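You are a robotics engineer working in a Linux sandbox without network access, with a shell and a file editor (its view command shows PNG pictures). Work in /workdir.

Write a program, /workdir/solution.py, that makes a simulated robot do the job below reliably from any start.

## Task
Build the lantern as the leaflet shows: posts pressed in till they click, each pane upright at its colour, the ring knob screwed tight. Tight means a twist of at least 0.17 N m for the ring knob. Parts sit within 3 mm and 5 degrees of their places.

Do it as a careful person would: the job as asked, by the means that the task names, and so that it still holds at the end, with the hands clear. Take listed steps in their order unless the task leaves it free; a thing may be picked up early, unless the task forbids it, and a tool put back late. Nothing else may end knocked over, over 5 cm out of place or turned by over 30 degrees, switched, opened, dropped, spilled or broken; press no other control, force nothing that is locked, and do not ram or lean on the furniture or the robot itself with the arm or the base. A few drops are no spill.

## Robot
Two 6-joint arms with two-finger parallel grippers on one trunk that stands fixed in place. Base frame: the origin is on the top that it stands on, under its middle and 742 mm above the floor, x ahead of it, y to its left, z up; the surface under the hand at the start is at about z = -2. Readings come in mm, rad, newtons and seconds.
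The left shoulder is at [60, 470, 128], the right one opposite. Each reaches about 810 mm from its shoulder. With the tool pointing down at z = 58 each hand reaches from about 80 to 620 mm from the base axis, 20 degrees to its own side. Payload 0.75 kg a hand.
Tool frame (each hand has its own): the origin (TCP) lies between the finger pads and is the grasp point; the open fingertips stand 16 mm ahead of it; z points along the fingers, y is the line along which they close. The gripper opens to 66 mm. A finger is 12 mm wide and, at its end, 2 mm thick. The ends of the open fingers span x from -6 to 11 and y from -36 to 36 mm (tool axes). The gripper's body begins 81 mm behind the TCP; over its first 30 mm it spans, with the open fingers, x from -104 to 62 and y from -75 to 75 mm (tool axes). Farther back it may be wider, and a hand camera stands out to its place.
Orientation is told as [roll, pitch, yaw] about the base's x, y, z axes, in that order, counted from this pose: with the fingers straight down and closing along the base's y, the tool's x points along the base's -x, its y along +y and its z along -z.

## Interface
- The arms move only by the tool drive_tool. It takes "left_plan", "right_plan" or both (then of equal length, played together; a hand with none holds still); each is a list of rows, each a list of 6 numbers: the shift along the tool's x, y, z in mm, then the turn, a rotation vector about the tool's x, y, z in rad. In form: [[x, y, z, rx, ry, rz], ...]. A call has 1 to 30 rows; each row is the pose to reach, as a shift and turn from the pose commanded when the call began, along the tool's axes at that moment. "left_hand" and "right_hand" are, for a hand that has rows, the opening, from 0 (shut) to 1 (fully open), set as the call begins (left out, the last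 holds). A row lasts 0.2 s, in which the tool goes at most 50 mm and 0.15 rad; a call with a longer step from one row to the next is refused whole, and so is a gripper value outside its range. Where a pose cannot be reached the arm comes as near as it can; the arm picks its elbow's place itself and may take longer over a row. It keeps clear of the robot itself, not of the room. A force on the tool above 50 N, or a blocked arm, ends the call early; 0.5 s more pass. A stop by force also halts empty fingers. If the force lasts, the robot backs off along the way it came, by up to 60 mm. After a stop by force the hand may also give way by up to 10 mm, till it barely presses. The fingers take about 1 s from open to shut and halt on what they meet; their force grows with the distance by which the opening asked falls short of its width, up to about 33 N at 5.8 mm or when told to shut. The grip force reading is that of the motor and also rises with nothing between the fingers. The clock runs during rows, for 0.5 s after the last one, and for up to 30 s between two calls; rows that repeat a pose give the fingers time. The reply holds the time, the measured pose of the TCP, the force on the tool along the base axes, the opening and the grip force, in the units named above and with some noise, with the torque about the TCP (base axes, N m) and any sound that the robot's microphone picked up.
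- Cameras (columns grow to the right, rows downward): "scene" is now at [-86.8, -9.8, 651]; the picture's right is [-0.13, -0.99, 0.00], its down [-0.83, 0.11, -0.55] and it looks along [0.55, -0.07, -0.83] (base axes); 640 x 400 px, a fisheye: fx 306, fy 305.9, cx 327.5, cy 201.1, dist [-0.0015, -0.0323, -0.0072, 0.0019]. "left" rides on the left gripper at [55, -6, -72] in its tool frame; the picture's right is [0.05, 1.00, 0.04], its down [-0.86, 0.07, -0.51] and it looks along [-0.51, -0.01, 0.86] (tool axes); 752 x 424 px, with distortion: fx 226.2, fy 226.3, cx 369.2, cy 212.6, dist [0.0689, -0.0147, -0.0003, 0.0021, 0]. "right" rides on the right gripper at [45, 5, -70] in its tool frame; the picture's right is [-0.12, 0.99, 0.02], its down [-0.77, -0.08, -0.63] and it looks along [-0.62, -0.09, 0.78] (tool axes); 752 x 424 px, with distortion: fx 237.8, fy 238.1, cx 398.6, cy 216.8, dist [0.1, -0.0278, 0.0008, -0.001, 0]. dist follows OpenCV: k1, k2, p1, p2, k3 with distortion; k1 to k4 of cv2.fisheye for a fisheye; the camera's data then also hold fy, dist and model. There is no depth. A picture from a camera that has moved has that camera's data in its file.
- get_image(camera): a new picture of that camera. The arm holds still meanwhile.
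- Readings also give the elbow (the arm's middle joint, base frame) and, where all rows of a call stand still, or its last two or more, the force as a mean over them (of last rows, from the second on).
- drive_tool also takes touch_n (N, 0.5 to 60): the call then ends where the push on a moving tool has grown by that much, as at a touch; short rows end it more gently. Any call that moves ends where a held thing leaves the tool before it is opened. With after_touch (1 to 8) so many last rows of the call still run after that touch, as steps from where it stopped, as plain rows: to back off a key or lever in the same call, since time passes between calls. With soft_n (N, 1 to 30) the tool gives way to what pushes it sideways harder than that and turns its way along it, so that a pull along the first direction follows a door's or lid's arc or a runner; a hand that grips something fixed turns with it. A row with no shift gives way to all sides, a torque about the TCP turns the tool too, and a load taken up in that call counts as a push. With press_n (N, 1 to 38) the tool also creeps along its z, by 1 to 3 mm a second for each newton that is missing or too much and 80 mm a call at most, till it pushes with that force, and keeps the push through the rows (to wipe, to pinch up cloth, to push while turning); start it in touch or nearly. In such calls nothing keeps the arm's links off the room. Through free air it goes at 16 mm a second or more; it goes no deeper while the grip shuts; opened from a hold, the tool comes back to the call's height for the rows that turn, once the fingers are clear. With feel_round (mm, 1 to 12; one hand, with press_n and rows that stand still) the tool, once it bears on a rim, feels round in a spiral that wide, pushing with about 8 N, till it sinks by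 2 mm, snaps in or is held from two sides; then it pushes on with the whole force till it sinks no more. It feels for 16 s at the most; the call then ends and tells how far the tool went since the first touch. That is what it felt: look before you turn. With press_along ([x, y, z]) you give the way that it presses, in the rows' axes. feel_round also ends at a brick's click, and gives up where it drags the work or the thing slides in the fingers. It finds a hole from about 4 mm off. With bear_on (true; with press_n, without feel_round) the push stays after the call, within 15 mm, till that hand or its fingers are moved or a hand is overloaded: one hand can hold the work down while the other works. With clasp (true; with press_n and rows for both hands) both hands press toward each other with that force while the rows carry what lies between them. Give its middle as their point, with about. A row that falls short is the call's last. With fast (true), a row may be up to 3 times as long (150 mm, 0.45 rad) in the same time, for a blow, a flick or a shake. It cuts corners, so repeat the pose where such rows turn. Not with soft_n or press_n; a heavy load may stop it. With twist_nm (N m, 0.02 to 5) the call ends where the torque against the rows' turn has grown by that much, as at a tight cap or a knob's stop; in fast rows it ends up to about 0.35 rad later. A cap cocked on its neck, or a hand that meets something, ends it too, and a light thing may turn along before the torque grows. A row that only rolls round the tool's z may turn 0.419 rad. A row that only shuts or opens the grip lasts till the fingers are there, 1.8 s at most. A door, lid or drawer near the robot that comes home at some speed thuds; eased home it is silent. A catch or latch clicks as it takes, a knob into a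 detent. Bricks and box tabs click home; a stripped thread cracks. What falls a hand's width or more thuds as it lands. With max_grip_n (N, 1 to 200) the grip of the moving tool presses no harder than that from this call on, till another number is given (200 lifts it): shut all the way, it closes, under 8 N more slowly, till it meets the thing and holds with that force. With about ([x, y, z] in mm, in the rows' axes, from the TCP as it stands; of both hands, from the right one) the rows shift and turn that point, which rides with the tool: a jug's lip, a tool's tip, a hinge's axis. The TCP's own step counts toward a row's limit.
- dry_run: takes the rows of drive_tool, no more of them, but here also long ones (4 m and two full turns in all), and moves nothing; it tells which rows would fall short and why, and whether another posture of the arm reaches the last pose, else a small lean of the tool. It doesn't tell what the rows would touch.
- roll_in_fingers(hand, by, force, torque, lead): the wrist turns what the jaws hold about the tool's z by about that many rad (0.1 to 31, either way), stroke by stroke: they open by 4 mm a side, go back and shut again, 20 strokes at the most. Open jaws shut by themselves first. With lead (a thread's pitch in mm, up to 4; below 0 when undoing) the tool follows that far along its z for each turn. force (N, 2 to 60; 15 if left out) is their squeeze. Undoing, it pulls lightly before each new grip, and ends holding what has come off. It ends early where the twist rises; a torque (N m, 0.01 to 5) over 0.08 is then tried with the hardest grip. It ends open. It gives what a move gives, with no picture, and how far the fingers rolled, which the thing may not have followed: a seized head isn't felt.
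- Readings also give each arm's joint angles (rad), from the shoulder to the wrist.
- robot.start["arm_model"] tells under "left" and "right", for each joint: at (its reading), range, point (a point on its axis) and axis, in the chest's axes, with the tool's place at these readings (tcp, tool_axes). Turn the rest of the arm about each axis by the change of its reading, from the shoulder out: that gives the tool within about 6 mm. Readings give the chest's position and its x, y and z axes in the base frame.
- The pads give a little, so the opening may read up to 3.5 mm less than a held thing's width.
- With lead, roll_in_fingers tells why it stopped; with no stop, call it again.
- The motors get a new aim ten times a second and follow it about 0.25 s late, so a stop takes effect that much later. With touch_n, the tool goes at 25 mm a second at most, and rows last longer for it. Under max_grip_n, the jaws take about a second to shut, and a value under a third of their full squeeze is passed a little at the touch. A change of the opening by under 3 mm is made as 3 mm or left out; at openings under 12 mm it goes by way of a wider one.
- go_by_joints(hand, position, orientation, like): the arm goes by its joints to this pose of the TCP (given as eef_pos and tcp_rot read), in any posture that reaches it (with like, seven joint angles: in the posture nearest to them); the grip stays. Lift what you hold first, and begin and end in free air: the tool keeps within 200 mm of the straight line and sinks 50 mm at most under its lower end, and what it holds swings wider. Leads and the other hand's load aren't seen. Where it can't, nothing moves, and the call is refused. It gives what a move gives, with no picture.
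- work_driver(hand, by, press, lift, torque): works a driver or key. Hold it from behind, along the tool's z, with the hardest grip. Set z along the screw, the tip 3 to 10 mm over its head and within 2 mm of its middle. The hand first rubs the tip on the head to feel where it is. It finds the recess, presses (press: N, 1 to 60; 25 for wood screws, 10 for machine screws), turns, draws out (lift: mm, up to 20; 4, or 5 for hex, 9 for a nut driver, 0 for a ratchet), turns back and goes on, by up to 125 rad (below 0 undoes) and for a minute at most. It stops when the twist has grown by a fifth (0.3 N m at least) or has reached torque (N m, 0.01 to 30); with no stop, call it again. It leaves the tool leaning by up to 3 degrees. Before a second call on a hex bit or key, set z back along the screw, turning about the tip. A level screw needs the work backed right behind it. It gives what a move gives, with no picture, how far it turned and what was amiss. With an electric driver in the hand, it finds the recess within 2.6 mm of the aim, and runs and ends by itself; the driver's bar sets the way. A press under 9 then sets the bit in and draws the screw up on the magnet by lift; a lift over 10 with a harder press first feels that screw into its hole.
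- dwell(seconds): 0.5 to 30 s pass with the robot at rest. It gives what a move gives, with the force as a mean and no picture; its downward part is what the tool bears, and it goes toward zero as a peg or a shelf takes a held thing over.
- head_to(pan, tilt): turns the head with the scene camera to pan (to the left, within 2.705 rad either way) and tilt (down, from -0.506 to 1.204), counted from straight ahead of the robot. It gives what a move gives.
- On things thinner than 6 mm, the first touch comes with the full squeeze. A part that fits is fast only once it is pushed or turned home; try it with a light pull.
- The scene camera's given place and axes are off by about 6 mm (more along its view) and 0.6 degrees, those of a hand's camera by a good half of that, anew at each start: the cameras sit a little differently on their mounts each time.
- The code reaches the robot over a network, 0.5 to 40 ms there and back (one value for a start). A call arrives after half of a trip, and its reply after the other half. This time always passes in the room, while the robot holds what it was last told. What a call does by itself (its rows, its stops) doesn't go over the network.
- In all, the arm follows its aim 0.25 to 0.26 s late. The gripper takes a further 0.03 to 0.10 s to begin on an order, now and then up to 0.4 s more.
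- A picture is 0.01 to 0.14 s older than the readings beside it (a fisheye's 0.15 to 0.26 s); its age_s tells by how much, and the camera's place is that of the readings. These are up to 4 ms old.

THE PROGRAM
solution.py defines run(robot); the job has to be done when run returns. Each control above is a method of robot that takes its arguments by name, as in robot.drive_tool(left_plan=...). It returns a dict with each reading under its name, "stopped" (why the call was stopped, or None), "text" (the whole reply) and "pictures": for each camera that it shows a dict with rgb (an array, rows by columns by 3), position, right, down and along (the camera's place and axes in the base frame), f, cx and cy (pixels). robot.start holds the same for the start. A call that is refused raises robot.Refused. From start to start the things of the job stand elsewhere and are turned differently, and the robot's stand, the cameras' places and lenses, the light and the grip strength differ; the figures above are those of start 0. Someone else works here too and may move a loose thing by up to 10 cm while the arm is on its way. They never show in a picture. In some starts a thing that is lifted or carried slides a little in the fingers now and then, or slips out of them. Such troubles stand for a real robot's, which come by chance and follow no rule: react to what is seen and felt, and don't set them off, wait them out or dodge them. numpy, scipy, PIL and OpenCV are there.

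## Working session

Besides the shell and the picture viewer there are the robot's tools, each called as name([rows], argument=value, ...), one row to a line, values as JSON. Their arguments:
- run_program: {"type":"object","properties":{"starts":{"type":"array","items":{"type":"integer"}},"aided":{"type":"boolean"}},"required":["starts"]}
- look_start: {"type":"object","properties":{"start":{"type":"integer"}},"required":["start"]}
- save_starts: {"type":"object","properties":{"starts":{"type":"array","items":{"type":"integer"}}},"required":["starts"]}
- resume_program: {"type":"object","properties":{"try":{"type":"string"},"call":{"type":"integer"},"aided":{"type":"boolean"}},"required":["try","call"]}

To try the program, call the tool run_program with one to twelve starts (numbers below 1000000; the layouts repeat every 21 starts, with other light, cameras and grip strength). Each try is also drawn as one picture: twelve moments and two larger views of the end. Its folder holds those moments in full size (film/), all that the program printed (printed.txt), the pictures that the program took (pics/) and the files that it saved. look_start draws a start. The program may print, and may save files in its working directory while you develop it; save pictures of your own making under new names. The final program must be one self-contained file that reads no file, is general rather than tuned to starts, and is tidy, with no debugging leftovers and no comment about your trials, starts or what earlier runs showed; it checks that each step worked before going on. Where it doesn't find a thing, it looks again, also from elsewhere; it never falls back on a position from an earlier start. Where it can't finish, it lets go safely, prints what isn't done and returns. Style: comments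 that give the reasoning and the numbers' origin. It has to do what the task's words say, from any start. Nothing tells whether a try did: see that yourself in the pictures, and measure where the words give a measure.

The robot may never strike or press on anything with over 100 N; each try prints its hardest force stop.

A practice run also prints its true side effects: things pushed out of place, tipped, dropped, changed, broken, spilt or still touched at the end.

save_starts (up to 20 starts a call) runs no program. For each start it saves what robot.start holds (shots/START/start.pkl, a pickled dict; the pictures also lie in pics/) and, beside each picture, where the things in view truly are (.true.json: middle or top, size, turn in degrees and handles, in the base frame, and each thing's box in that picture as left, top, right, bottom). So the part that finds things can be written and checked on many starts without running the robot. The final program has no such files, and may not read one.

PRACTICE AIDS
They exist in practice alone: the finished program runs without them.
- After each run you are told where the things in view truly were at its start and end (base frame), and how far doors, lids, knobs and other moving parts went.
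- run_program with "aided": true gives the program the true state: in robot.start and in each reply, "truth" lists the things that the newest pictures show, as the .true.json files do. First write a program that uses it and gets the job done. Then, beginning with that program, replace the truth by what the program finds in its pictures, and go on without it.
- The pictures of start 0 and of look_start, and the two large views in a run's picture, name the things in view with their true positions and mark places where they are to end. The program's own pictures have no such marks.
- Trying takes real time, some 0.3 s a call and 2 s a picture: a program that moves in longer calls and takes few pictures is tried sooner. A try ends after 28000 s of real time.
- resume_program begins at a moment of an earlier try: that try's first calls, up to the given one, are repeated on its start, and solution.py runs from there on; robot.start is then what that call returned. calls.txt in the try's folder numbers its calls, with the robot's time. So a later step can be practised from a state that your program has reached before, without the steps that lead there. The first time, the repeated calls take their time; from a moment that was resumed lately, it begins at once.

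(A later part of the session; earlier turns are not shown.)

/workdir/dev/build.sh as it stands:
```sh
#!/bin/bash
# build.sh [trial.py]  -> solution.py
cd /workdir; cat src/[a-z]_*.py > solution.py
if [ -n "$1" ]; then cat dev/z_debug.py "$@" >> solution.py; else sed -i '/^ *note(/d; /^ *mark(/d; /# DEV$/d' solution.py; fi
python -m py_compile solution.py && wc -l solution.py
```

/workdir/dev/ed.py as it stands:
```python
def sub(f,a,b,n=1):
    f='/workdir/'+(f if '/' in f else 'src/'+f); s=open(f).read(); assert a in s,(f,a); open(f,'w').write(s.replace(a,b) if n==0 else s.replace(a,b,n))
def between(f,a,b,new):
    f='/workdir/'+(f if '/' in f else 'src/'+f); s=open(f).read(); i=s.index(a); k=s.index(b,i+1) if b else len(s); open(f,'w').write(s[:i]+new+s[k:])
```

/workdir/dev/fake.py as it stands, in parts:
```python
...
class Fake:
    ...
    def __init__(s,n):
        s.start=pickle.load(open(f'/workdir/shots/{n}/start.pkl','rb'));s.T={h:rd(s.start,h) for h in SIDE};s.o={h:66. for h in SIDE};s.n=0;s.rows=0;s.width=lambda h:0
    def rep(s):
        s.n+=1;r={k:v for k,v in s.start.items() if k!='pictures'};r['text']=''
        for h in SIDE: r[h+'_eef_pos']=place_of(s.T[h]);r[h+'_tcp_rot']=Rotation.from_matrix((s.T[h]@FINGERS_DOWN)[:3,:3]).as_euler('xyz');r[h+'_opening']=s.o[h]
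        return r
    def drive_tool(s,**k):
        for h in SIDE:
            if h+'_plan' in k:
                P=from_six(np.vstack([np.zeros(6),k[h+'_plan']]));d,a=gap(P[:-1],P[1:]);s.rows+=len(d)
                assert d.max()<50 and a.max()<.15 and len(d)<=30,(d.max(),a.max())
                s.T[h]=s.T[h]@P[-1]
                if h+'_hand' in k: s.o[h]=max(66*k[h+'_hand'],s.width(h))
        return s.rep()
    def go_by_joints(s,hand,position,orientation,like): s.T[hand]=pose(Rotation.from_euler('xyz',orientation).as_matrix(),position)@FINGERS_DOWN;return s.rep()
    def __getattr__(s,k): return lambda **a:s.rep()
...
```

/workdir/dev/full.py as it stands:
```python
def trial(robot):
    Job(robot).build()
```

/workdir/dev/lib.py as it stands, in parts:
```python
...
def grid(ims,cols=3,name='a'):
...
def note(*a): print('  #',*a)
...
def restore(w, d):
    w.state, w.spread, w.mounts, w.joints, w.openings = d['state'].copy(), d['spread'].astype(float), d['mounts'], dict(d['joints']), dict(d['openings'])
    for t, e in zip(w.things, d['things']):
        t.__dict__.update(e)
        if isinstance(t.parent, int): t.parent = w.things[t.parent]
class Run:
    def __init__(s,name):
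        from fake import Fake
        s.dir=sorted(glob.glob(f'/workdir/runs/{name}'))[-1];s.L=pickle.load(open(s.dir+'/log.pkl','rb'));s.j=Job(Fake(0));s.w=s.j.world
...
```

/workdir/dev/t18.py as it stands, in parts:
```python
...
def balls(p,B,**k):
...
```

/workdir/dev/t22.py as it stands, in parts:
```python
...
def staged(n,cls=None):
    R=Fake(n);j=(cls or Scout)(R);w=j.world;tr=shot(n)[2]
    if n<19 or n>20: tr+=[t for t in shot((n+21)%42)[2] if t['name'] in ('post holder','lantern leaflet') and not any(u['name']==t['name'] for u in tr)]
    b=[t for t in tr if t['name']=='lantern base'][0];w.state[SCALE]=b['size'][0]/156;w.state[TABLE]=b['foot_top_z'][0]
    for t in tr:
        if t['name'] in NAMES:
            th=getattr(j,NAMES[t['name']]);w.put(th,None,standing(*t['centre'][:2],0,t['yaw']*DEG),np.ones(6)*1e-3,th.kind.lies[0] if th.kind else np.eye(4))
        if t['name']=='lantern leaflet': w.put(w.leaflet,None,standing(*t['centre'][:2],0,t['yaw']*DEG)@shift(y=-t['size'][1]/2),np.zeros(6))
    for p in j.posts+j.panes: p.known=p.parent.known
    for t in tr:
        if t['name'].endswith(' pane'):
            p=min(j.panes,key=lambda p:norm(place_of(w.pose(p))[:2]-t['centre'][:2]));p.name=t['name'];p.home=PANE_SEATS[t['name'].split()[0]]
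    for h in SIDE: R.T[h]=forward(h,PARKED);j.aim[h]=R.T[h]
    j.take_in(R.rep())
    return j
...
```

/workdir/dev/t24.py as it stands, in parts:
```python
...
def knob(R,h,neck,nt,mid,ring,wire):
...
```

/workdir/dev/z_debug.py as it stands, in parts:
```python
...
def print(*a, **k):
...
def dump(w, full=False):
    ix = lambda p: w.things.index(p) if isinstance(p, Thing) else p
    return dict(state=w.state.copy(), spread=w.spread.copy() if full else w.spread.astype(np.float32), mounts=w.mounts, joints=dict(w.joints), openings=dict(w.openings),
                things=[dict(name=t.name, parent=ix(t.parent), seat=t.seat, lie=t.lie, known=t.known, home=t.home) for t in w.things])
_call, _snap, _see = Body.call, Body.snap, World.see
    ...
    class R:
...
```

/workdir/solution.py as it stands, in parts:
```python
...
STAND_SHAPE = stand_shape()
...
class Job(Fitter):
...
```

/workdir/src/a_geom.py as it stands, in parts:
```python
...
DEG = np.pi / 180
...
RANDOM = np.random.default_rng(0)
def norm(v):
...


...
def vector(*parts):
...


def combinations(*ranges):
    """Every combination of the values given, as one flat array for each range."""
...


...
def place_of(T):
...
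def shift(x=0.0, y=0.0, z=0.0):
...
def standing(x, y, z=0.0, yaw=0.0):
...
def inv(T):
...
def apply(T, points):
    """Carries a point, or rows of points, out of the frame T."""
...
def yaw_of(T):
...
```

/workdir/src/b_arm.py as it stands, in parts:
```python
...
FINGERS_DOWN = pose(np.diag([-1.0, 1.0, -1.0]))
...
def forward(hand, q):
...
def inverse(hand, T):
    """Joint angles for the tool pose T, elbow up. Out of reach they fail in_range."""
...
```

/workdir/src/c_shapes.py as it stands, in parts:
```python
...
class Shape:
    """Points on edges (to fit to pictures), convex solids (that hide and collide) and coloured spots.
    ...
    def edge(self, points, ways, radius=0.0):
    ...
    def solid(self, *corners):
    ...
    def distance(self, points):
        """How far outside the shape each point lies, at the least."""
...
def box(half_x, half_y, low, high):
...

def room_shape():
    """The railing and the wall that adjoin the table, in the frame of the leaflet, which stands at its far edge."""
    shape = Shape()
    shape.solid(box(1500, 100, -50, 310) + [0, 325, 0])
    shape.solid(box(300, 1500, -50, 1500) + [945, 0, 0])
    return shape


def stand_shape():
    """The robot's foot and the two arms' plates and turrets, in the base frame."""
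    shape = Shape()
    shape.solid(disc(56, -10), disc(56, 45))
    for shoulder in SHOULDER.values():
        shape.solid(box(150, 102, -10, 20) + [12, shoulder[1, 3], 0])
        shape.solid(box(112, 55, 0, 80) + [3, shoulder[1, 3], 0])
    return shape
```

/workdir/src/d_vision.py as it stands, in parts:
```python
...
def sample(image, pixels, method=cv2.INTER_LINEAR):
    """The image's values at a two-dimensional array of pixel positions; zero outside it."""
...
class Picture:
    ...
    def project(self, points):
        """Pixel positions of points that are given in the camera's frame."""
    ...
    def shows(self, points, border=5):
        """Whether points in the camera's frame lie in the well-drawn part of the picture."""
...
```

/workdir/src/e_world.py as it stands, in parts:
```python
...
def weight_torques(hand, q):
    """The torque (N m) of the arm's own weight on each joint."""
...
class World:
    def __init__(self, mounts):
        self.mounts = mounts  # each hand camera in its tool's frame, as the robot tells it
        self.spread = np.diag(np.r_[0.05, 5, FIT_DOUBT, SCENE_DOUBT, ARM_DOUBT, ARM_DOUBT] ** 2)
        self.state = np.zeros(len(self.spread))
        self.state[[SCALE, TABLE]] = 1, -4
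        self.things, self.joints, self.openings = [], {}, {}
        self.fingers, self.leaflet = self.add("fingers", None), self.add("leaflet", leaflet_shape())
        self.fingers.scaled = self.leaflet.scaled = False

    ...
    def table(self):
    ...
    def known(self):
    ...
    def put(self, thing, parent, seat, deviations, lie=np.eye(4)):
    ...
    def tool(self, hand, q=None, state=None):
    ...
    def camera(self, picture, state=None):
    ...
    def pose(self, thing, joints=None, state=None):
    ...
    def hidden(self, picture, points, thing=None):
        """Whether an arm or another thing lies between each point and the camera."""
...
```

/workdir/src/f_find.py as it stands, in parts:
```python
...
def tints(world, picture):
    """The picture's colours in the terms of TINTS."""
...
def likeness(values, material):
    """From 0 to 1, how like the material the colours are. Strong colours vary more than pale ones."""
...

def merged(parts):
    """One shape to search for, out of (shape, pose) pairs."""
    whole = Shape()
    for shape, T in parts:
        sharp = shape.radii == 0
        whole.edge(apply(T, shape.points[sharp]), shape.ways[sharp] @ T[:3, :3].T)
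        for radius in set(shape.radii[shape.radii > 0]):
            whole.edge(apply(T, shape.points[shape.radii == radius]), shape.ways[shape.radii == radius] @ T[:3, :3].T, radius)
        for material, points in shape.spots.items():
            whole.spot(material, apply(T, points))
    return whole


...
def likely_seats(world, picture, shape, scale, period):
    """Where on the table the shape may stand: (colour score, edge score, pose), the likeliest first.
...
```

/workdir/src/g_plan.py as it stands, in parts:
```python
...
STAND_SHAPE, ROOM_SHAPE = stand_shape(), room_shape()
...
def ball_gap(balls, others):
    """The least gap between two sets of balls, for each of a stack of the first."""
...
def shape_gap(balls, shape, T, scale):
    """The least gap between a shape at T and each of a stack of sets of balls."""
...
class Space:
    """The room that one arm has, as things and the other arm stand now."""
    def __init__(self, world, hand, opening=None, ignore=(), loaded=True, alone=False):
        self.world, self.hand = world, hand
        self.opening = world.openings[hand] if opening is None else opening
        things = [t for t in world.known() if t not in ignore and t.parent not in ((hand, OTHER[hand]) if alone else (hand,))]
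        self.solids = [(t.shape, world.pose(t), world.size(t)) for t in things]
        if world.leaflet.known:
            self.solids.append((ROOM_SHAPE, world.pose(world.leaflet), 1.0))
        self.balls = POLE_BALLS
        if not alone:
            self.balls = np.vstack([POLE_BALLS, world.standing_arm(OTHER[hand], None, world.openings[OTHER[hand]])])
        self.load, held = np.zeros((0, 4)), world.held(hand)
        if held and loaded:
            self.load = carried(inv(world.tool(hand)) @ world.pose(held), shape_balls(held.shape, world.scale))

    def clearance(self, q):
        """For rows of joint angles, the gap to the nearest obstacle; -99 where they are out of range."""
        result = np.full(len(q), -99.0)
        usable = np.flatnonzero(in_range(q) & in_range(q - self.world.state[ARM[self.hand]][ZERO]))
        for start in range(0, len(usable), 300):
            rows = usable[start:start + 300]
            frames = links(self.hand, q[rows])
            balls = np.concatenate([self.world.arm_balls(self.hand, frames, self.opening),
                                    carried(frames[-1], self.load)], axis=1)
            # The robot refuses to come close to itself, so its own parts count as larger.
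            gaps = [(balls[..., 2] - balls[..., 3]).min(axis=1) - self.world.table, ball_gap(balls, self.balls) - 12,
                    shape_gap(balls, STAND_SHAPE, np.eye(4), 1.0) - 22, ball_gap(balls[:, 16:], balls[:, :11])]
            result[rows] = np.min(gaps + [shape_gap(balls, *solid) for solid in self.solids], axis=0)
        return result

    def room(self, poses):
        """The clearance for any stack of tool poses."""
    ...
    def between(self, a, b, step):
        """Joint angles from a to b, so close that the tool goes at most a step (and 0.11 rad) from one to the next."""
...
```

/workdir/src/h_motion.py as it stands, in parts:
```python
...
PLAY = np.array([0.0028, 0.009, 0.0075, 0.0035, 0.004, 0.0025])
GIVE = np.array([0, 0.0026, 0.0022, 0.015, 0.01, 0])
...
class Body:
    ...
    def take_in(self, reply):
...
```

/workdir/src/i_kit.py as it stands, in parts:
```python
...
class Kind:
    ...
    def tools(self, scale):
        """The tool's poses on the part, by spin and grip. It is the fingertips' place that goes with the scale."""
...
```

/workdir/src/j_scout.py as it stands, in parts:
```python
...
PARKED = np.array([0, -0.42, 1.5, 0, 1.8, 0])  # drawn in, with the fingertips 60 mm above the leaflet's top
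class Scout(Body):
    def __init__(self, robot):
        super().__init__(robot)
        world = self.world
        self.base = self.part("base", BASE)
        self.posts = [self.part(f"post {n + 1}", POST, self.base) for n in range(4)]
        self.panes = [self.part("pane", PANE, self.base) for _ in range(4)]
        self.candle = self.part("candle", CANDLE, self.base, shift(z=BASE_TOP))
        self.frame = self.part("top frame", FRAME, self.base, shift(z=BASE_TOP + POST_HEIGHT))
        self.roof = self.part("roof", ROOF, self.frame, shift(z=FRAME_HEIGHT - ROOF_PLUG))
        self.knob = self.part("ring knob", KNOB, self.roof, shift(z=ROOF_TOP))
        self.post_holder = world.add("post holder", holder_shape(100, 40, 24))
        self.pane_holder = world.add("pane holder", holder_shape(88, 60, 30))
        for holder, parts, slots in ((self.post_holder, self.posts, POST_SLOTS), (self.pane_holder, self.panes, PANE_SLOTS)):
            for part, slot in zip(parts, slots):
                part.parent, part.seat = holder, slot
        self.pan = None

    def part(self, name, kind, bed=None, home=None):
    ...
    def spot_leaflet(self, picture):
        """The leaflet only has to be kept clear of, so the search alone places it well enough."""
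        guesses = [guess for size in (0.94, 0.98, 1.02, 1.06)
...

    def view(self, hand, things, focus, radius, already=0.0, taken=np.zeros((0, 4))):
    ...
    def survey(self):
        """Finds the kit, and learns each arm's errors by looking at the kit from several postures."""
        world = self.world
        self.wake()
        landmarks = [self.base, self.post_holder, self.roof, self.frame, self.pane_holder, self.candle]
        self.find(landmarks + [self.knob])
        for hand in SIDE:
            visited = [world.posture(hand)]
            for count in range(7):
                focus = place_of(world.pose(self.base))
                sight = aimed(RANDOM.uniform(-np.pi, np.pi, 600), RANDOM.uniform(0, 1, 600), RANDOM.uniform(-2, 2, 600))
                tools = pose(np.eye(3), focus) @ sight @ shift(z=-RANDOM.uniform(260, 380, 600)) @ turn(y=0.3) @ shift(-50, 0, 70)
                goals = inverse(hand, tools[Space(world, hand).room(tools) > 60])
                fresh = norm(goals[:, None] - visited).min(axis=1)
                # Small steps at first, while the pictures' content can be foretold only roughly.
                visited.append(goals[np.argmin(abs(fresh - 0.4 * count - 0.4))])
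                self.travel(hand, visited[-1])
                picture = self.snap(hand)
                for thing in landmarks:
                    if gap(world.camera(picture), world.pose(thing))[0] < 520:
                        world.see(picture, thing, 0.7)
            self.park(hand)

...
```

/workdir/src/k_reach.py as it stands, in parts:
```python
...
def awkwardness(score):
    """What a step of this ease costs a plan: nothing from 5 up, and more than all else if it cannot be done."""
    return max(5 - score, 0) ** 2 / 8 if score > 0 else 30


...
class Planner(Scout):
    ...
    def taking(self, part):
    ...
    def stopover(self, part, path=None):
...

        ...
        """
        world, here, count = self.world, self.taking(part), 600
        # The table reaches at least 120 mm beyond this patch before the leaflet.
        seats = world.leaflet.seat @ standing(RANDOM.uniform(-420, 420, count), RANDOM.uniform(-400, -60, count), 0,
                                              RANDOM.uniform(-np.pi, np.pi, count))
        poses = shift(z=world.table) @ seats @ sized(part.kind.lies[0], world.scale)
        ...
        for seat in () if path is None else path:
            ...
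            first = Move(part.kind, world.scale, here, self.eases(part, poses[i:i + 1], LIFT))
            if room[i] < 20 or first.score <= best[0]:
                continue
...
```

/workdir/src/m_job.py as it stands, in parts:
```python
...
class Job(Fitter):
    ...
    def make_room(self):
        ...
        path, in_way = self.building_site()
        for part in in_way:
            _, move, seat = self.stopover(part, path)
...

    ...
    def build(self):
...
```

```bash
cd /workdir/dev && python - <<'E'
from ed import *
sub('k_reach.py','** 2 / 8 if','** 2 / 4 if')
sub('g_plan.py','ball_gap(balls, self.balls) - 12','ball_gap(balls, self.balls) - 16')
between('c_shapes.py','def room_shape','def stand_shape','''def room_shape():
    """The railing and the wall that adjoin the table, from where the line of the leaflet's foot meets the table's right edge."""
    shape = Shape()
    shape.solid(box(2000, 100, -50, 310) + [0, 325, 0])
    shape.solid(box(300, 1500, -50, 1500) + [305, 0, 0])
    return shape


''')
sub('g_plan.py','''        if world.leaflet.known:
            self.solids.append((ROOM_SHAPE, world.pose(world.leaflet), 1.0))''','''        if world.table_end is not None:
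            self.solids.append((ROOM_SHAPE, world.table_end, 1.0))''')
sub('e_world.py','''        self.things, self.joints, self.openings = [], {}, {}
''','''        self.things, self.joints, self.openings, self.table_end = [], {}, {}, None
''')
sub('k_reach.py','''        # The table reaches at least 120 mm beyond this patch before the leaflet.
        seats = world.leaflet.seat @ standing(RANDOM.uniform(-420, 420, count), RANDOM.uniform(-400, -60, count), 0,
                                              RANDOM.uniform(-np.pi, np.pi, count))''','''        # The table, 1260 by 740 mm, reaches at least 120 mm beyond this patch.
        seats = world.table_end @ standing(RANDOM.uniform(-1080, -200, count), RANDOM.uniform(-390, -60, count), 0,
                                           RANDOM.uniform(-np.pi, np.pi, count))''')
sub('j_scout.py','''        self.world.put(self.world.leaflet, None, max(guesses, key=lambda guess: guess[0] * guess[1])[2], np.zeros(6))
''','''        world.put(world.leaflet, None, max(guesses, key=lambda guess: guess[0] * guess[1])[2], np.zeros(6))
        world.table_end = table_end(world, picture)
        note('leaflet', place_of(world.leaflet.seat), yaw_of(world.leaflet.seat) / DEG, place_of(world.table_end))
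''')
sub('j_scout.py','''        guesses = [guess for size in (0.94, 0.98, 1.02, 1.06)
                   for guess in likely_seats(self.world, picture, self.world.leaflet.shape, size, None)]''','''        world = self.world
        guesses = [guess for size in (0.94, 0.98, 1.02, 1.06) for guess in likely_seats(world, picture, world.leaflet.shape, size, None)]''')
sub('f_find.py','''def merged(parts):''','''def table_end(world, picture):
    """The leaflet's frame, slid to the right as far as the table's colour goes. The leaflet stands square to the table."""
    reach = np.arange(450, 850, 5)
    ground = apply(world.pose(world.leaflet), vector(*combinations(reach, np.arange(-450, 150, 15)), 0))
    in_camera = apply(inv(world.camera(picture)), ground)
    like = likeness(sample(tints(world, picture), picture.project(in_camera)[None])[0] * [1, 1, 0.5], "table")
    votes = (like - 0.3) * (picture.shows(in_camera) & ~world.hidden(picture, ground))
    return world.leaflet.seat @ shift(reach[np.argmax(np.cumsum(votes.reshape(len(reach), -1).sum(axis=1)))])


def merged(parts):''')
sub('dev/t22.py',"    j.take_in(R.rep())","    if w.leaflet.known: w.table_end=table_end(w,j.pictures['scene'])\n    j.take_in(R.rep())")
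sub('dev/z_debug.py',"mounts=w.mounts,","mounts=w.mounts, table_end=w.table_end,")
sub('dev/z_debug.py',"known=t.known, home=t.home)","known=t.known, home=t.home, origin=t.origin and (ix(t.origin[0]),)+t.origin[1:])")
for f in ('dev/z_debug.py','dev/lib.py'):
    sub(f,"        if isinstance(t.parent, int): t.parent = w.things[t.parent]\n","        if isinstance(t.parent, int): t.parent = w.things[t.parent]\n        if t.origin and isinstance(t.origin[0], int): t.origin = (w.things[t.origin[0]],)+t.origin[1:]\n    w.table_end=d.get('table_end')\n")
E
cat > t28.py <<'E'
from t22 import *
ims=[]
def rect(p,w,text):
    X,Y=np.meshgrid(np.arange(800,-200,-5.),np.arange(300,-950,-5.),indexing='ij');G=vector(X,Y,w.table)
    c=apply(inv(w.camera(p)),G.reshape(-1,3)).reshape(G.shape);im=np.ascontiguousarray((255*(sample(p.rgb,p.project(c))/255)**.7*(c[...,2:]>0))[...,::-1].astype(np.uint8))
    P=apply(w.table_end,np.array([[0,-600,0],[0,225,0],[-1200,225,0.]]));cv2.polylines(im,[np.c_[(300-P[:,1])/5,(800-P[:,0])/5].astype(np.int32)],False,(0,0,255))
    cv2.putText(im,text,(4,16),0,.6,(0,0,255),2);return im
for n in range(21):
    j=staged(n)
    if j.world.leaflet.known: ims.append(rect(j.pictures['scene'],j.world,str(n)))
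grid(ims[:18],6)
E
python t28.py
```

```text
(no output)
```

View /workdir/v/a.png

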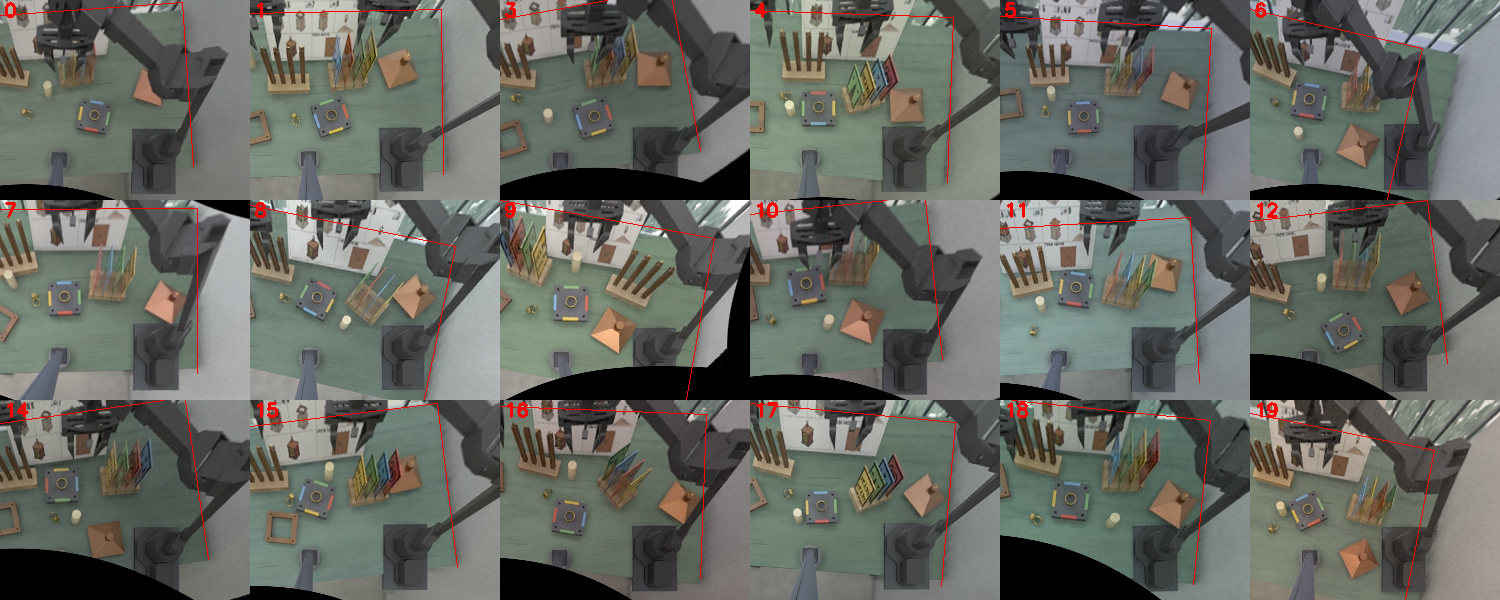

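```bash
cd /workdir/dev && python - <<'E'
from ed import *
sub('f_find.py','''    reach = np.arange(450, 850, 5)
''','''    reach = apply(inv(world.leaflet.seat), STAND_SHAPE.corners)[:, 0].max() + np.arange(0, 300, 5)
''')
sub('f_find.py','''votes = (like - 0.3) * (picture.shows(in_camera) & ~world.hidden(picture, ground))''','''votes = np.where(picture.shows(in_camera) & ~world.hidden(picture, ground), like - 0.3, 0.02)''')
E
cat > runfake.py <<'E'
# runs the job against the kinematic stand-in
import sys,traceback
from t22 import *
import lib
lib.traceback=traceback
lib.note=lambda *a: a[0] in ('TROUBLE','site') and print(*a)
for n in map(int,sys.argv[1:]):
    J=staged(n,Job);J.survey=J.name_panes=lambda:None
    World.see=lambda *a,**k:True
    Job.press_home=lambda *a:True
    Job.tighten=lambda *a:True
    k=[0]
    def roll(h,a,**o):
        k[0]+=1;Job.roll(J,h,a,**o);J.knob.seat=J.knob.home;return k[0]<3
    J.roll=roll
    J.robot.width=lambda h:min([t for t in J.world.known() if t.kind],key=lambda t:t.shape.distance(place_of(inv(J.world.pose(t))@J.world.tool(h)@shift(z=10))/J.world.scale)).kind.width*J.world.scale-1
    t=time.time();J.build();print('==',n,J.robot.n,'calls %.0f s'%(time.time()-t),flush=True)
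E
(timeout 500 python runfake.py 5 14 7 > /tmp/o1 2>&1 & timeout 500 python runfake.py 0 10 > /tmp/o2 2>&1; wait); cat /tmp/o1 /tmp/o2 | grep -v '^    \|^TROUBLE' | cut -c1-200 | head -70
```

```text
site 0.0 [ 201. -107.   -7.] None []
trying again: the post 1 does not go all the way down
  File "/workdir/src/m_job.py", line 21, in persist
  File "/workdir/src/m_job.py", line 128, in fit
  File "/workdir/src/l_fitter.py", line 209, in put_in
lib.Trouble: the post 1 does not go all the way down

trying again: the post 2 does not go in
  File "/workdir/src/m_job.py", line 21, in persist
  File "/workdir/src/m_job.py", line 128, in fit
  File "/workdir/src/l_fitter.py", line 199, in put_in
  File "/workdir/src/l_fitter.py", line 180, in enter
lib.Trouble: the post 2 does not go in

trying again: the post 2 does not go in
  File "/workdir/src/m_job.py", line 21, in persist
  File "/workdir/src/m_job.py", line 128, in fit
  File "/workdir/src/l_fitter.py", line 199, in put_in
  File "/workdir/src/l_fitter.py", line 180, in enter
lib.Trouble: the post 2 does not go in

trying again: the post 2 does not go in
  File "/workdir/src/m_job.py", line 21, in persist
  File "/workdir/src/m_job.py", line 128, in fit
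  File "/workdir/src/l_fitter.py", line 199, in put_in
  File "/workdir/src/l_fitter.py", line 180, in enter
lib.Trouble: the post 2 does not go in

looking from elsewhere: no free way for the right arm
looking from elsewhere: no free way for the right arm
trying again: the post 2 does not go all the way down
  File "/workdir/src/m_job.py", line 21, in persist
  File "/workdir/src/m_job.py", line 128, in fit
  File "/workdir/src/l_fitter.py", line 209, in put_in
lib.Trouble: the post 2 does not go all the way down

trying again: no free way for the right arm
  File "/workdir/src/m_job.py", line 20, in persist
  File "/workdir/src/m_job.py", line 62, in recover
  File "/workdir/src/j_scout.py", line 41, in park
  File "/workdir/src/h_motion.py", line 153, in travel
  File "/workdir/src/g_plan.py", line 123, in route
lib.Trouble: no free way for the right arm

trying again: the post 3 does not go all the way down
  File "/workdir/src/m_job.py", line 21, in persist
  File "/workdir/src/m_job.py", line 128, in fit
  File "/workdir/src/l_fitter.py", line 209, in put_in
lib.Trouble: the post 3 does not go all the way down

trying again: the blue pane does not go in
  File "/workdir/src/m_job.py", line 21, in persist
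  File "/workdir/src/m_job.py", line 128, in fit
  File "/workdir/src/l_fitter.py", line 199, in put_in
  File "/workdir/src/l_fitter.py", line 180, in enter
lib.Trouble: the blue pane does not go in

trying again: the blue pane does not go in
  File "/workdir/src/m_job.py", line 21, in persist
  File "/workdir/src/m_job.py", line 128, in fit
  File "/workdir/src/l_fitter.py", line 199, in put_in
  File "/workdir/src/l_fitter.py", line 180, in enter
lib.Trouble: the blue pane does not go in

trying again: the blue pane does not go in
  File "/workdir/src/m_job.py", line 21, in persist
  File "/workdir/src/m_job.py", line 128, in fit
  File "/workdir/src/l_fitter.py", line 199, in put_in
  File "/workdir/src/l_fitter.py", line 180, in enter
lib.Trouble: the blue pane does not go in
```

```bash
cd /workdir/dev && python - <<'E'
from ed import *
sub('dev/fake.py',"s.width=lambda h:0\n","""s.width=lambda h:0;s.q={}
    def go(s,h,T):
        A=inverse(h,T).reshape(-1,6);A=A+GIVE*weight_torques(h,A)
        for a in A: s.q[h]=np.clip(s.q.get(h,a),a-PLAY,a+PLAY)
    def at(s,h): return forward(h,s.q[h]) if h in s.q else s.T[h]
""")
sub('dev/fake.py',"place_of(s.T[h]);r[h+'_tcp_rot']=Rotation.from_matrix((s.T[h]@","place_of(s.at(h));r[h+'_tcp_rot']=Rotation.from_matrix((s.at(h)@")
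sub('dev/fake.py',"                s.T[h]=s.T[h]@P[-1]","                s.go(h,s.T[h]@P);s.T[h]=s.T[h]@P[-1]")
sub('dev/fake.py',"position)@FINGERS_DOWN;return","position)@FINGERS_DOWN;s.go(hand,s.T[hand]);return")
E
(timeout 400 python -u runfake.py 5 14 7 > /tmp/o1 2>&1 & timeout 400 python -u runfake.py 0 10 > /tmp/o2 2>&1; wait); cat /tmp/o1 /tmp/o2 | grep -v '^    \|^TROUBLE\|^$\|^lib\|in persist' | cut -c1-200 | head -50
```

```text
site 0.0 [ 201. -107.   -7.] None []
The lantern is built.
== 5 459 calls 53 s
site 2.6818454951379094 [369.  -6.  -9.] [ 289. -106.    0.] ['candle']
moving the candle to a handier place
sliding the base within reach
The lantern is built.
== 14 503 calls 76 s
site 1.379869268479038 [286. -24. -10.] [186. -44.   0.] []
sliding the base within reach
The lantern is built.
== 7 480 calls 56 s
site 0.8333333333333333 [ 220. -166.   -2.] [ 200. -166.    0.] []
sliding the base within reach
looking from elsewhere: no free way for the right arm
looking from elsewhere: no free way for the right arm
moving the candle to a handier place
The lantern is built.
== 0 509 calls 68 s
site 4.099430603407489 [371.  17.   0.] [ 171. -103.    0.] ['candle', 'roof']
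moving the candle to a handier place
trying again: there is no free place for the roof
  File "/workdir/src/m_job.py", line 93, in make_room
site 3.39943060340749 [371.  17.   0.] [ 171. -103.    0.] ['roof']
trying again: there is no free place for the roof
  File "/workdir/src/m_job.py", line 93, in make_room
site 3.39943060340749 [371.  17.   0.] [ 171. -103.    0.] ['roof']
moving the roof to a handier place
sliding the base within reach
looking from elsewhere: no free way for the right arm
looking from elsewhere: no free way for the right arm
The lantern is built.
== 10 529 calls 325 s
```

```bash
cd /workdir/dev && python - <<'E'
from ed import *
sub('m_job.py','for part in in_way:','for part in sorted(in_way, key=lambda part: -norm(part.shape.corners[:, :2]).max()):')
sub('k_reach.py','self.taking(part), 600','self.taking(part), 1500')
sub('k_reach.py','if room[i] < 20 or','if room[i] < 15 or')
E
cat > sum.sh <<'E'
#!/bin/bash
# sum.sh RUNPREFIX : one short report for each start
for d in /workdir/runs/$1_*; do echo "== $(basename $d) $(grep MARK $d/notes.txt | tail -1 | cut -c3-60)"; grep '^>>' $d/notes.txt | cut -c4-${2:-130} | head -${3:-9}; grep -A12 '^  #[0-9]* Traceback' $d/notes.txt | tail -3; done
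E
chmod +x sum.sh; cd ..; dev/build.sh dev/full.py
```

```text
2241 solution.py
```

run_program(starts=[42,43,44,45,46,48,49,50])

```text
start 42: the program ran to its end; ended at 18 s after 11 calls; force stops 0; side effects: none; picture: runs/020_start42/film.png
truly, at the start (base frame, mm): lantern base middle [220.0, -166.0, 14.0], turned 169.0 degrees; lantern candle middle [339.0, 56.0, 30.0], turned 126.0 degrees; green pane middle [426.0, -14.0, 74.0], turned 9.0 degrees; yellow pane middle [432.0, -55.0, 74.0], turned 9.0 degrees; blue pane middle [439.0, -96.0, 74.0], turned 9.0 degrees; red pane middle [446.0, -137.0, 74.0], turned 9.0 degrees; top frame middle [251.0, 409.0, 4.0], turned 43.0 degrees; copper roof middle [370.0, -455.0, 35.0], turned -18.0 degrees; corner post middle [418.0, 309.0, 88.0], turned 83.0 degrees; corner post middle [413.0, 266.0, 88.0], turned -107.0 degrees; corner post middle [407.0, 223.0, 88.0], turned 83.0 degrees; corner post middle [402.0, 180.0, 88.0], turned 172.0 degrees; ring knob middle [233.0, 157.0, 7.0], turned -30.0 degrees; pane holder middle [436.0, -77.0, 12.0], turned -81.0 degrees; lantern leaflet middle [622.0, -1.0, 137.0], turned -86.0 degrees; post holder middle [410.0, 245.0, 9.0], turned -97.0 degrees
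truly, at the end (base frame, mm): lantern base middle [220.0, -166.0, 14.0], turned 169.0 degrees; lantern candle middle [339.0, 56.0, 30.0], turned 126.0 degrees; green pane middle [426.0, -14.0, 74.0], turned 9.0 degrees; yellow pane middle [432.0, -55.0, 74.0], turned 9.0 degrees; blue pane middle [439.0, -96.0, 74.0], turned 9.0 degrees; red pane middle [446.0, -137.0, 74.0], turned 9.0 degrees; top frame middle [251.0, 409.0, 4.0], turned 43.0 degrees; copper roof middle [370.0, -455.0, 35.0], turned -18.0 degrees; corner post middle [418.0, 309.0, 88.0], turned 83.0 degrees; corner post middle [413.0, 266.0, 88.0], turned -107.0 degrees; corner post middle [407.0, 223.0, 88.0], turned 83.0 degrees; corner post middle [402.0, 180.0, 88.0], turned 172.0 degrees; ring knob middle [233.0, 157.0, 7.0], turned -30.0 degrees; post holder middle [410.0, 245.0, 9.0], turned -97.0 degrees
 return _wrapfunc(a, 'argmin', axis=axis, out=out, **kwds)
    return bound(*args, **kwds)
ValueError: attempt to get argmin of an empty sequence

start 43: the program ran to its end; ended at 17 s after 11 calls; force stops 0; side effects: none; picture: runs/020_start43/film.png
truly, at the start (base frame, mm): lantern base middle [217.0, -113.0, 14.0], turned -72.0 degrees; lantern candle middle [495.0, 283.0, 32.0], turned -132.0 degrees; green pane middle [431.0, -217.0, 80.0], turned 8.0 degrees; yellow pane middle [437.0, -263.0, 80.0], turned 8.0 degrees; blue pane middle [418.0, -126.0, 80.0], turned 8.0 degrees; red pane middle [424.0, -171.0, 80.0], turned 8.0 degrees; top frame middle [165.0, 279.0, 3.0], turned 104.0 degrees; copper roof middle [467.0, -458.0, 38.0], turned 110.0 degrees; corner post middle [385.0, 167.0, 95.0], turned 175.0 degrees; corner post middle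 [386.0, 119.0, 95.0], turned 91.0 degrees; corner post middle [387.0, 71.0, 95.0], turned -90.0 degrees; corner post middle [388.0, 23.0, 95.0], turned 91.0 degrees; ring knob middle [206.0, 63.0, 6.0], turned -66.0 degrees; post holder middle [387.0, 95.0, 8.0], turned -89.0 degrees; pane holder middle [428.0, -196.0, 11.0], turned -82.0 degrees; lantern leaflet middle [610.0, -18.0, 124.0], turned -89.0 degrees
truly, at the end (base frame, mm): lantern base middle [217.0, -113.0, 14.0], turned -72.0 degrees; lantern candle middle [495.0, 283.0, 32.0], turned -132.0 degrees; green pane middle [431.0, -217.0, 80.0], turned 8.0 degrees; yellow pane middle [437.0, -263.0, 80.0], turned 8.0 degrees; blue pane middle [418.0, -126.0, 80.0], turned 8.0 degrees; red pane middle [424.0, -171.0, 80.0], turned 8.0 degrees; top frame middle [165.0, 279.0, 3.0], turned 104.0 degrees; copper roof middle [467.0, -458.0, 38.0], turned 110.0 degrees; corner post middle [385.0, 167.0, 95.0], turned 175.0 degrees; corner post middle [386.0, 119.0, 95.0], turned 91.0 degrees; corner post middle [387.0, 71.0, 95.0], turned -90.0 degrees; corner post middle [388.0, 23.0, 95.0], turned 91.0 degrees; ring knob middle [206.0, 63.0, 6.0], turned -66.0 degrees
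 return _wrapfunc(a, 'argmin', axis=axis, out=out, **kwds)
    return bound(*args, **kwds)
ValueError: attempt to get argmin of an empty sequence

start 44: the program ran to its end; ended at 17 s after 11 calls; force stops 0; side effects: none; picture: runs/020_start44/film.png
truly, at the start (base frame, mm): lantern base middle [214.0, -148.0, 13.0], turned 175.0 degrees; lantern candle middle [176.0, 11.0, 31.0], turned -14.0 degrees; green pane middle [415.0, -259.0, 77.0], turned 162.0 degrees; yellow pane middle [428.0, -220.0, 77.0], turned 162.0 degrees; blue pane middle [401.0, -301.0, 77.0], turned -18.0 degrees; red pane middle [387.0, -343.0, 77.0], turned -18.0 degrees; top frame middle [177.0, 181.0, 3.0], turned 177.0 degrees; copper roof middle [418.0, -541.0, 36.0], turned 0.0 degrees; corner post middle [443.0, 207.0, 92.0], turned 98.0 degrees; corner post middle [450.0, 161.0, 92.0], turned 98.0 degrees; corner post middle [457.0, 115.0, 92.0], turned 178.0 degrees; corner post middle [463.0, 69.0, 92.0], turned 9.0 degrees; ring knob middle [436.0, -50.0, 5.0], turned 90.0 degrees; post holder middle [453.0, 138.0, 8.0], turned -82.0 degrees; pane holder middle [407.0, -282.0, 11.0], turned -108.0 degrees; lantern leaflet middle [630.0, -136.0, 133.0], turned -96.0 degrees
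truly, at the end (base frame, mm): lantern base middle [214.0, -148.0, 13.0], turned 175.0 degrees; lantern candle middle [176.0, 11.0, 31.0], turned -14.0 degrees; green pane middle [415.0, -259.0, 77.0], turned 162.0 degrees; yellow pane middle [428.0, -220.0, 77.0], turned 162.0 degrees; blue pane middle [401.0, -301.0, 77.0], turned -18.0 degrees; red pane middle [387.0, -343.0, 77.0], turned -18.0 degrees; top frame middle [177.0, 181.0, 3.0], turned 177.0 degrees; copper roof middle [418.0, -541.0, 36.0], turned 0.0 degrees; corner post middle [443.0, 207.0, 92.0], turned 98.0 degrees; corner post middle [450.0, 161.0, 92.0], turned 98.0 degrees; corner post middle [457.0, 115.0, 92.0], turned 178.0 degrees; corner post middle [463.0, 69.0, 92.0], turned 9.0 degrees; ring knob middle [436.0, -50.0, 5.0], turned 90.0 degrees; pane holder middle [407.0, -282.0, 11.0], turned -108.0 degrees; folded red t-shirt middle [277.0, 751.0, 25.0], turned -95.0 degrees
 return _wrapfunc(a, 'argmin', axis=axis, out=out, **kwds)
    return bound(*args, **kwds)
ValueError: attempt to get argmin of an empty sequence

start 45: the program ran to its end; ended at 17 s after 11 calls; force stops 0; side effects: none; picture: runs/020_start45/film.png
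truly, at the start (base frame, mm): lantern base middle [211.0, -162.0, 11.0], turned -72.0 degrees; lantern candle middle [211.0, 55.0, 29.0], turned 5.0 degrees; green pane middle [426.0, -148.0, 78.0], turned 9.0 degrees; yellow pane middle [447.0, -286.0, 78.0], turned 9.0 degrees; blue pane middle [440.0, -240.0, 78.0], turned 9.0 degrees; red pane middle [433.0, -194.0, 78.0], turned 9.0 degrees; top frame middle [113.0, 255.0, 0.0], turned 107.0 degrees; copper roof middle [453.0, -465.0, 35.0], turned 90.0 degrees; corner post middle [420.0, 292.0, 93.0], turned 83.0 degrees; corner post middle [414.0, 244.0, 93.0], turned 83.0 degrees; corner post middle [408.0, 195.0, 93.0], turned 83.0 degrees; corner post middle [402.0, 147.0, 93.0], turned 83.0 degrees; ring knob middle [315.0, 210.0, 3.0], turned 12.0 degrees; post holder middle [411.0, 220.0, 5.0], turned -97.0 degrees; pane holder middle [437.0, -218.0, 8.0], turned -81.0 degrees; lantern leaflet middle [628.0, 51.0, 135.0], turned -80.0 degrees
truly, at the end (base frame, mm): lantern base middle [211.0, -162.0, 11.0], turned -72.0 degrees; lantern candle middle [211.0, 55.0, 29.0], turned 5.0 degrees; green pane middle [426.0, -148.0, 78.0], turned 9.0 degrees; yellow pane middle [447.0, -286.0, 78.0], turned 9.0 degrees; blue pane middle [440.0, -240.0, 78.0], turned 9.0 degrees; red pane middle [433.0, -194.0, 78.0], turned 9.0 degrees; top frame middle [113.0, 255.0, 0.0], turned 107.0 degrees; copper roof middle [453.0, -465.0, 35.0], turned 90.0 degrees; corner post middle [420.0, 292.0, 93.0], turned 83.0 degrees; corner post middle [414.0, 244.0, 93.0], turned 83.0 degrees; corner post middle [408.0, 195.0, 93.0], turned 83.0 degrees; corner post middle [402.0, 147.0, 93.0], turned 83.0 degrees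; ring knob middle [315.0, 210.0, 3.0], turned 12.0 degrees
 return _wrapfunc(a, 'argmin', axis=axis, out=out, **kwds)
    return bound(*args, **kwds)
ValueError: attempt to get argmin of an empty sequence

start 46: the program ran to its end; ended at 18 s after 11 calls; force stops 0; side effects: none; picture: runs/020_start46/film.png
truly, at the start (base frame, mm): lantern base middle [247.0, -42.0, 15.0], turned 0.0 degrees; lantern candle middle [237.0, 91.0, 34.0], turned 95.0 degrees; green pane middle [288.0, -191.0, 82.0], turned 17.0 degrees; yellow pane middle [301.0, -235.0, 82.0], turned 17.0 degrees; blue pane middle [315.0, -279.0, 82.0], turned 17.0 degrees; red pane middle [328.0, -323.0, 82.0], turned 17.0 degrees; top frame middle [213.0, 301.0, 5.0], turned -91.0 degrees; copper roof middle [271.0, -479.0, 39.0], turned -178.0 degrees; corner post middle [437.0, 101.0, 97.0], turned 89.0 degrees; corner post middle [436.0, 53.0, 97.0], turned 7.0 degrees; corner post middle [435.0, 4.0, 97.0], turned 96.0 degrees; corner post middle [434.0, -44.0, 97.0], turned 89.0 degrees; ring knob middle [318.0, 118.0, 7.0], turned 16.0 degrees; pane holder middle [309.0, -259.0, 13.0], turned -73.0 degrees; post holder middle [435.0, 29.0, 10.0], turned -91.0 degrees; lantern leaflet middle [604.0, -185.0, 135.0], turned -92.0 degrees
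truly, at the end (base frame, mm): lantern base middle [247.0, -42.0, 15.0], turned 0.0 degrees; lantern candle middle [237.0, 91.0, 34.0], turned 95.0 degrees; green pane middle [288.0, -191.0, 82.0], turned 17.0 degrees; yellow pane middle [301.0, -235.0, 82.0], turned 17.0 degrees; blue pane middle [315.0, -279.0, 82.0], turned 17.0 degrees; red pane middle [328.0, -323.0, 82.0], turned 17.0 degrees; top frame middle [213.0, 301.0, 5.0], turned -91.0 degrees; copper roof middle [271.0, -479.0, 39.0], turned -178.0 degrees; corner post middle [437.0, 101.0, 97.0], turned 89.0 degrees; corner post middle [436.0, 53.0, 97.0], turned 7.0 degrees; corner post middle [435.0, 4.0, 97.0], turned 96.0 degrees; corner post middle [434.0, -44.0, 97.0], turned 89.0 degrees; ring knob middle [318.0, 118.0, 7.0], turned 16.0 degrees; pane holder middle [309.0, -259.0, 13.0], turned -73.0 degrees
 return _wrapfunc(a, 'argmin', axis=axis, out=out, **kwds)
    return bound(*args, **kwds)
ValueError: attempt to get argmin of an empty sequence

start 48: the program ran to its end; ended at 17 s after 11 calls; force stops 0; side effects: none; picture: runs/020_start48/film.png
truly, at the start (base frame, mm): lantern base middle [277.0, 7.0, 15.0], turned 169.0 degrees; lantern candle middle [115.0, 57.0, 33.0], turned 125.0 degrees; green pane middle [288.0, -306.0, 81.0], turned 176.0 degrees; yellow pane middle [294.0, -219.0, 81.0], turned -4.0 degrees; blue pane middle [291.0, -261.0, 81.0], turned -4.0 degrees; red pane middle [297.0, -174.0, 81.0], turned 176.0 degrees; top frame middle [279.0, 410.0, 5.0], turned 7.0 degrees; copper roof middle [62.0, -233.0, 39.0], turned 152.0 degrees; corner post middle [455.0, 238.0, 96.0], turned -25.0 degrees; corner post middle [435.0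, 195.0, 96.0], turned -124.0 degrees; corner post middle [415.0, 152.0, 96.0], turned -24.0 degrees; corner post middle [395.0, 109.0, 96.0], turned 65.0 degrees; ring knob middle [284.0, 178.0, 8.0], turned 120.0 degrees; lantern leaflet middle [540.0, -96.0, 141.0], turned -103.0 degrees; pane holder middle [293.0, -240.0, 13.0], turned -94.0 degrees; post holder middle [425.0, 174.0, 10.0], turned -115.0 degrees
truly, at the end (base frame, mm): lantern base middle [277.0, 7.0, 15.0], turned 169.0 degrees; lantern candle middle [115.0, 57.0, 33.0], turned 125.0 degrees; green pane middle [288.0, -306.0, 81.0], turned 176.0 degrees; yellow pane middle [294.0, -219.0, 81.0], turned -4.0 degrees; blue pane middle [291.0, -261.0, 81.0], turned -4.0 degrees; red pane middle [297.0, -174.0, 81.0], turned 176.0 degrees; top frame middle [279.0, 410.0, 5.0], turned 7.0 degrees; copper roof middle [62.0, -233.0, 39.0], turned 152.0 degrees; corner post middle [455.0, 238.0, 96.0], turned -25.0 degrees; corner post middle [435.0, 195.0, 96.0], turned -124.0 degrees; corner post middle [415.0, 152.0, 96.0], turned -24.0 degrees; corner post middle [395.0, 109.0, 96.0], turned 65.0 degrees; ring knob middle [284.0, 178.0, 8.0], turned 120.0 degrees; pane holder middle [293.0, -240.0, 13.0], turned -94.0 degrees
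 return _wrapfunc(a, 'argmin', axis=axis, out=out, **kwds)
    return bound(*args, **kwds)
ValueError: attempt to get argmin of an empty sequence

start 49: the program ran to its end; ended at 18 s after 11 calls; force stops 0; side effects: none; picture: runs/020_start49/film.png
truly, at the start (base frame, mm): lantern base middle [286.0, -24.0, 7.0], turned -178.0 degrees; lantern candle middle [364.0, 225.0, 24.0], turned -31.0 degrees; green pane middle [345.0, -250.0, 70.0], turned -5.0 degrees; yellow pane middle [341.0, -293.0, 70.0], turned -5.0 degrees; blue pane middle [348.0, -206.0, 70.0], turned -5.0 degrees; red pane middle [352.0, -162.0, 70.0], turned -5.0 degrees; top frame middle [181.0, 298.0, -3.0], turned -123.0 degrees; copper roof middle [269.0, -518.0, 30.0], turned 59.0 degrees; corner post middle [435.0, 273.0, 85.0], turned 101.0 degrees; corner post middle [444.0, 228.0, 85.0], turned 99.0 degrees; corner post middle [453.0, 183.0, 85.0], turned 3.0 degrees; corner post middle [462.0, 139.0, 85.0], turned 101.0 degrees; ring knob middle [282.0, 116.0, 0.0], turned -69.0 degrees; pane holder middle [346.0, -230.0, 5.0], turned -95.0 degrees; post holder middle [449.0, 206.0, 2.0], turned -79.0 degrees; lantern leaflet middle [627.0, -88.0, 124.0], turned -90.0 degrees
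truly, at the end (base frame, mm): lantern base middle [286.0, -24.0, 7.0], turned -178.0 degrees; lantern candle middle [364.0, 225.0, 24.0], turned -31.0 degrees; green pane middle [345.0, -250.0, 70.0], turned -5.0 degrees; yellow pane middle [341.0, -293.0, 70.0], turned -5.0 degrees; blue pane middle [348.0, -206.0, 70.0], turned -5.0 degrees; red pane middle [352.0, -162.0, 70.0], turned -5.0 degrees; top frame middle [181.0, 298.0, -3.0], turned -123.0 degrees; copper roof middle [269.0, -518.0, 30.0], turned 59.0 degrees; corner post middle [435.0, 273.0, 85.0], turned 101.0 degrees; corner post middle [444.0, 228.0, 85.0], turned 99.0 degrees; corner post middle [453.0, 183.0, 85.0], turned 3.0 degrees; corner post middle [462.0, 139.0, 85.0], turned 101.0 degrees; ring knob middle [282.0, 116.0, 0.0], turned -69.0 degrees; pane holder middle [346.0, -230.0, 5.0], turned -95.0 degrees
 return _wrapfunc(a, 'argmin', axis=axis, out=out, **kwds)
    return bound(*args, **kwds)
ValueError: attempt to get argmin of an empty sequence

start 50: the program ran to its end; ended at 18 s after 11 calls; force stops 0; side effects: none; picture: runs/020_start50/film.png
truly, at the start (base frame, mm): lantern base middle [291.0, -37.0, 17.0], turned -29.0 degrees; lantern candle middle [168.0, -169.0, 34.0], turned 101.0 degrees; green pane middle [311.0, -232.0, 81.0], turned -40.0 degrees; yellow pane middle [228.0, -331.0, 81.0], turned -40.0 degrees; blue pane middle [256.0, -297.0, 81.0], turned -40.0 degrees; red pane middle [285.0, -263.0, 81.0], turned -40.0 degrees; top frame middle [266.0, 358.0, 7.0], turned -77.0 degrees; copper roof middle [305.0, -523.0, 40.0], turned 132.0 degrees; corner post middle [453.0, 242.0, 96.0], turned 81.0 degrees; corner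 post middle [442.0, 197.0, 96.0], turned -5.0 degrees; corner post middle [431.0, 151.0, 96.0], turned -13.0 degrees; corner post middle [420.0, 106.0, 96.0], turned 76.0 degrees; ring knob middle [304.0, 119.0, 9.0], turned -10.0 degrees; post holder middle [436.0, 174.0, 12.0], turned -104.0 degrees; pane holder middle [269.0, -282.0, 15.0], turned -130.0 degrees; lantern leaflet middle [559.0, -139.0, 142.0], turned -101.0 degrees
truly, at the end (base frame, mm): lantern base middle [291.0, -37.0, 17.0], turned -29.0 degrees; lantern candle middle [168.0, -169.0, 34.0], turned 101.0 degrees; green pane middle [311.0, -232.0, 81.0], turned -40.0 degrees; yellow pane middle [228.0, -331.0, 81.0], turned -40.0 degrees; blue pane middle [256.0, -297.0, 81.0], turned -40.0 degrees; red pane middle [285.0, -263.0, 81.0], turned -40.0 degrees; top frame middle [266.0, 358.0, 7.0], turned -77.0 degrees; copper roof middle [305.0, -523.0, 40.0], turned 132.0 degrees; corner post middle [453.0, 242.0, 96.0], turned 81.0 degrees; corner post middle [442.0, 197.0, 96.0], turned -5.0 degrees; corner post middle [431.0, 151.0, 96.0], turned -13.0 degrees; corner post middle [420.0, 106.0, 96.0], turned 76.0 degrees; ring knob middle [304.0, 119.0, 9.0], turned -10.0 degrees; pane holder middle [269.0, -282.0, 15.0], turned -130.0 degrees
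 return _wrapfunc(a, 'argmin', axis=axis, out=out, **kwds)
    return bound(*args, **kwds)
ValueError: attempt to get argmin of an empty sequence
```

```bash
cd /workdir; dev/sum.sh 020
```

```text
== 020_start42 
  File "solution.py", line 1978, in persist
    return step(*arguments)
  File "solution.py", line 1523, in survey
== 020_start43 
  File "solution.py", line 1978, in persist
    return step(*arguments)
  File "solution.py", line 1523, in survey
== 020_start44 
  File "solution.py", line 1978, in persist
    return step(*arguments)
  File "solution.py", line 1523, in survey
== 020_start45 
  File "solution.py", line 1978, in persist
    return step(*arguments)
  File "solution.py", line 1523, in survey
== 020_start46 
  File "solution.py", line 1978, in persist
    return step(*arguments)
  File "solution.py", line 1523, in survey
== 020_start48 
  File "solution.py", line 1978, in persist
    return step(*arguments)
  File "solution.py", line 1523, in survey
== 020_start49 
  File "solution.py", line 1978, in persist
    return step(*arguments)
  File "solution.py", line 1523, in survey
== 020_start50 
  File "solution.py", line 1978, in persist
    return step(*arguments)
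  File "solution.py", line 1523, in survey
```

```bash
cd /workdir/dev && python - <<'E'
from ed import *
sub('g_plan.py','shape_gap(balls, STAND_SHAPE, np.eye(4), 1.0) - 22','shape_gap(balls[:, 6:], STAND_SHAPE, np.eye(4), 1.0) - 22')
sub('j_scout.py','''goals = inverse(hand, tools[Space(world, hand).room(tools) > 60])''','''goals = np.vstack([inverse(hand, tools[Space(world, hand).room(tools) > 60]), PARKED])''')
sub('j_scout.py','''np.argmin(abs(fresh - 0.4 * count - 0.4))''','''np.argmin(abs(fresh - 0.4 * count - 0.4) + 9 * (fresh < 0.2))''')
E
cd ..; dev/build.sh dev/full.py
```

```text
2241 solution.py
```

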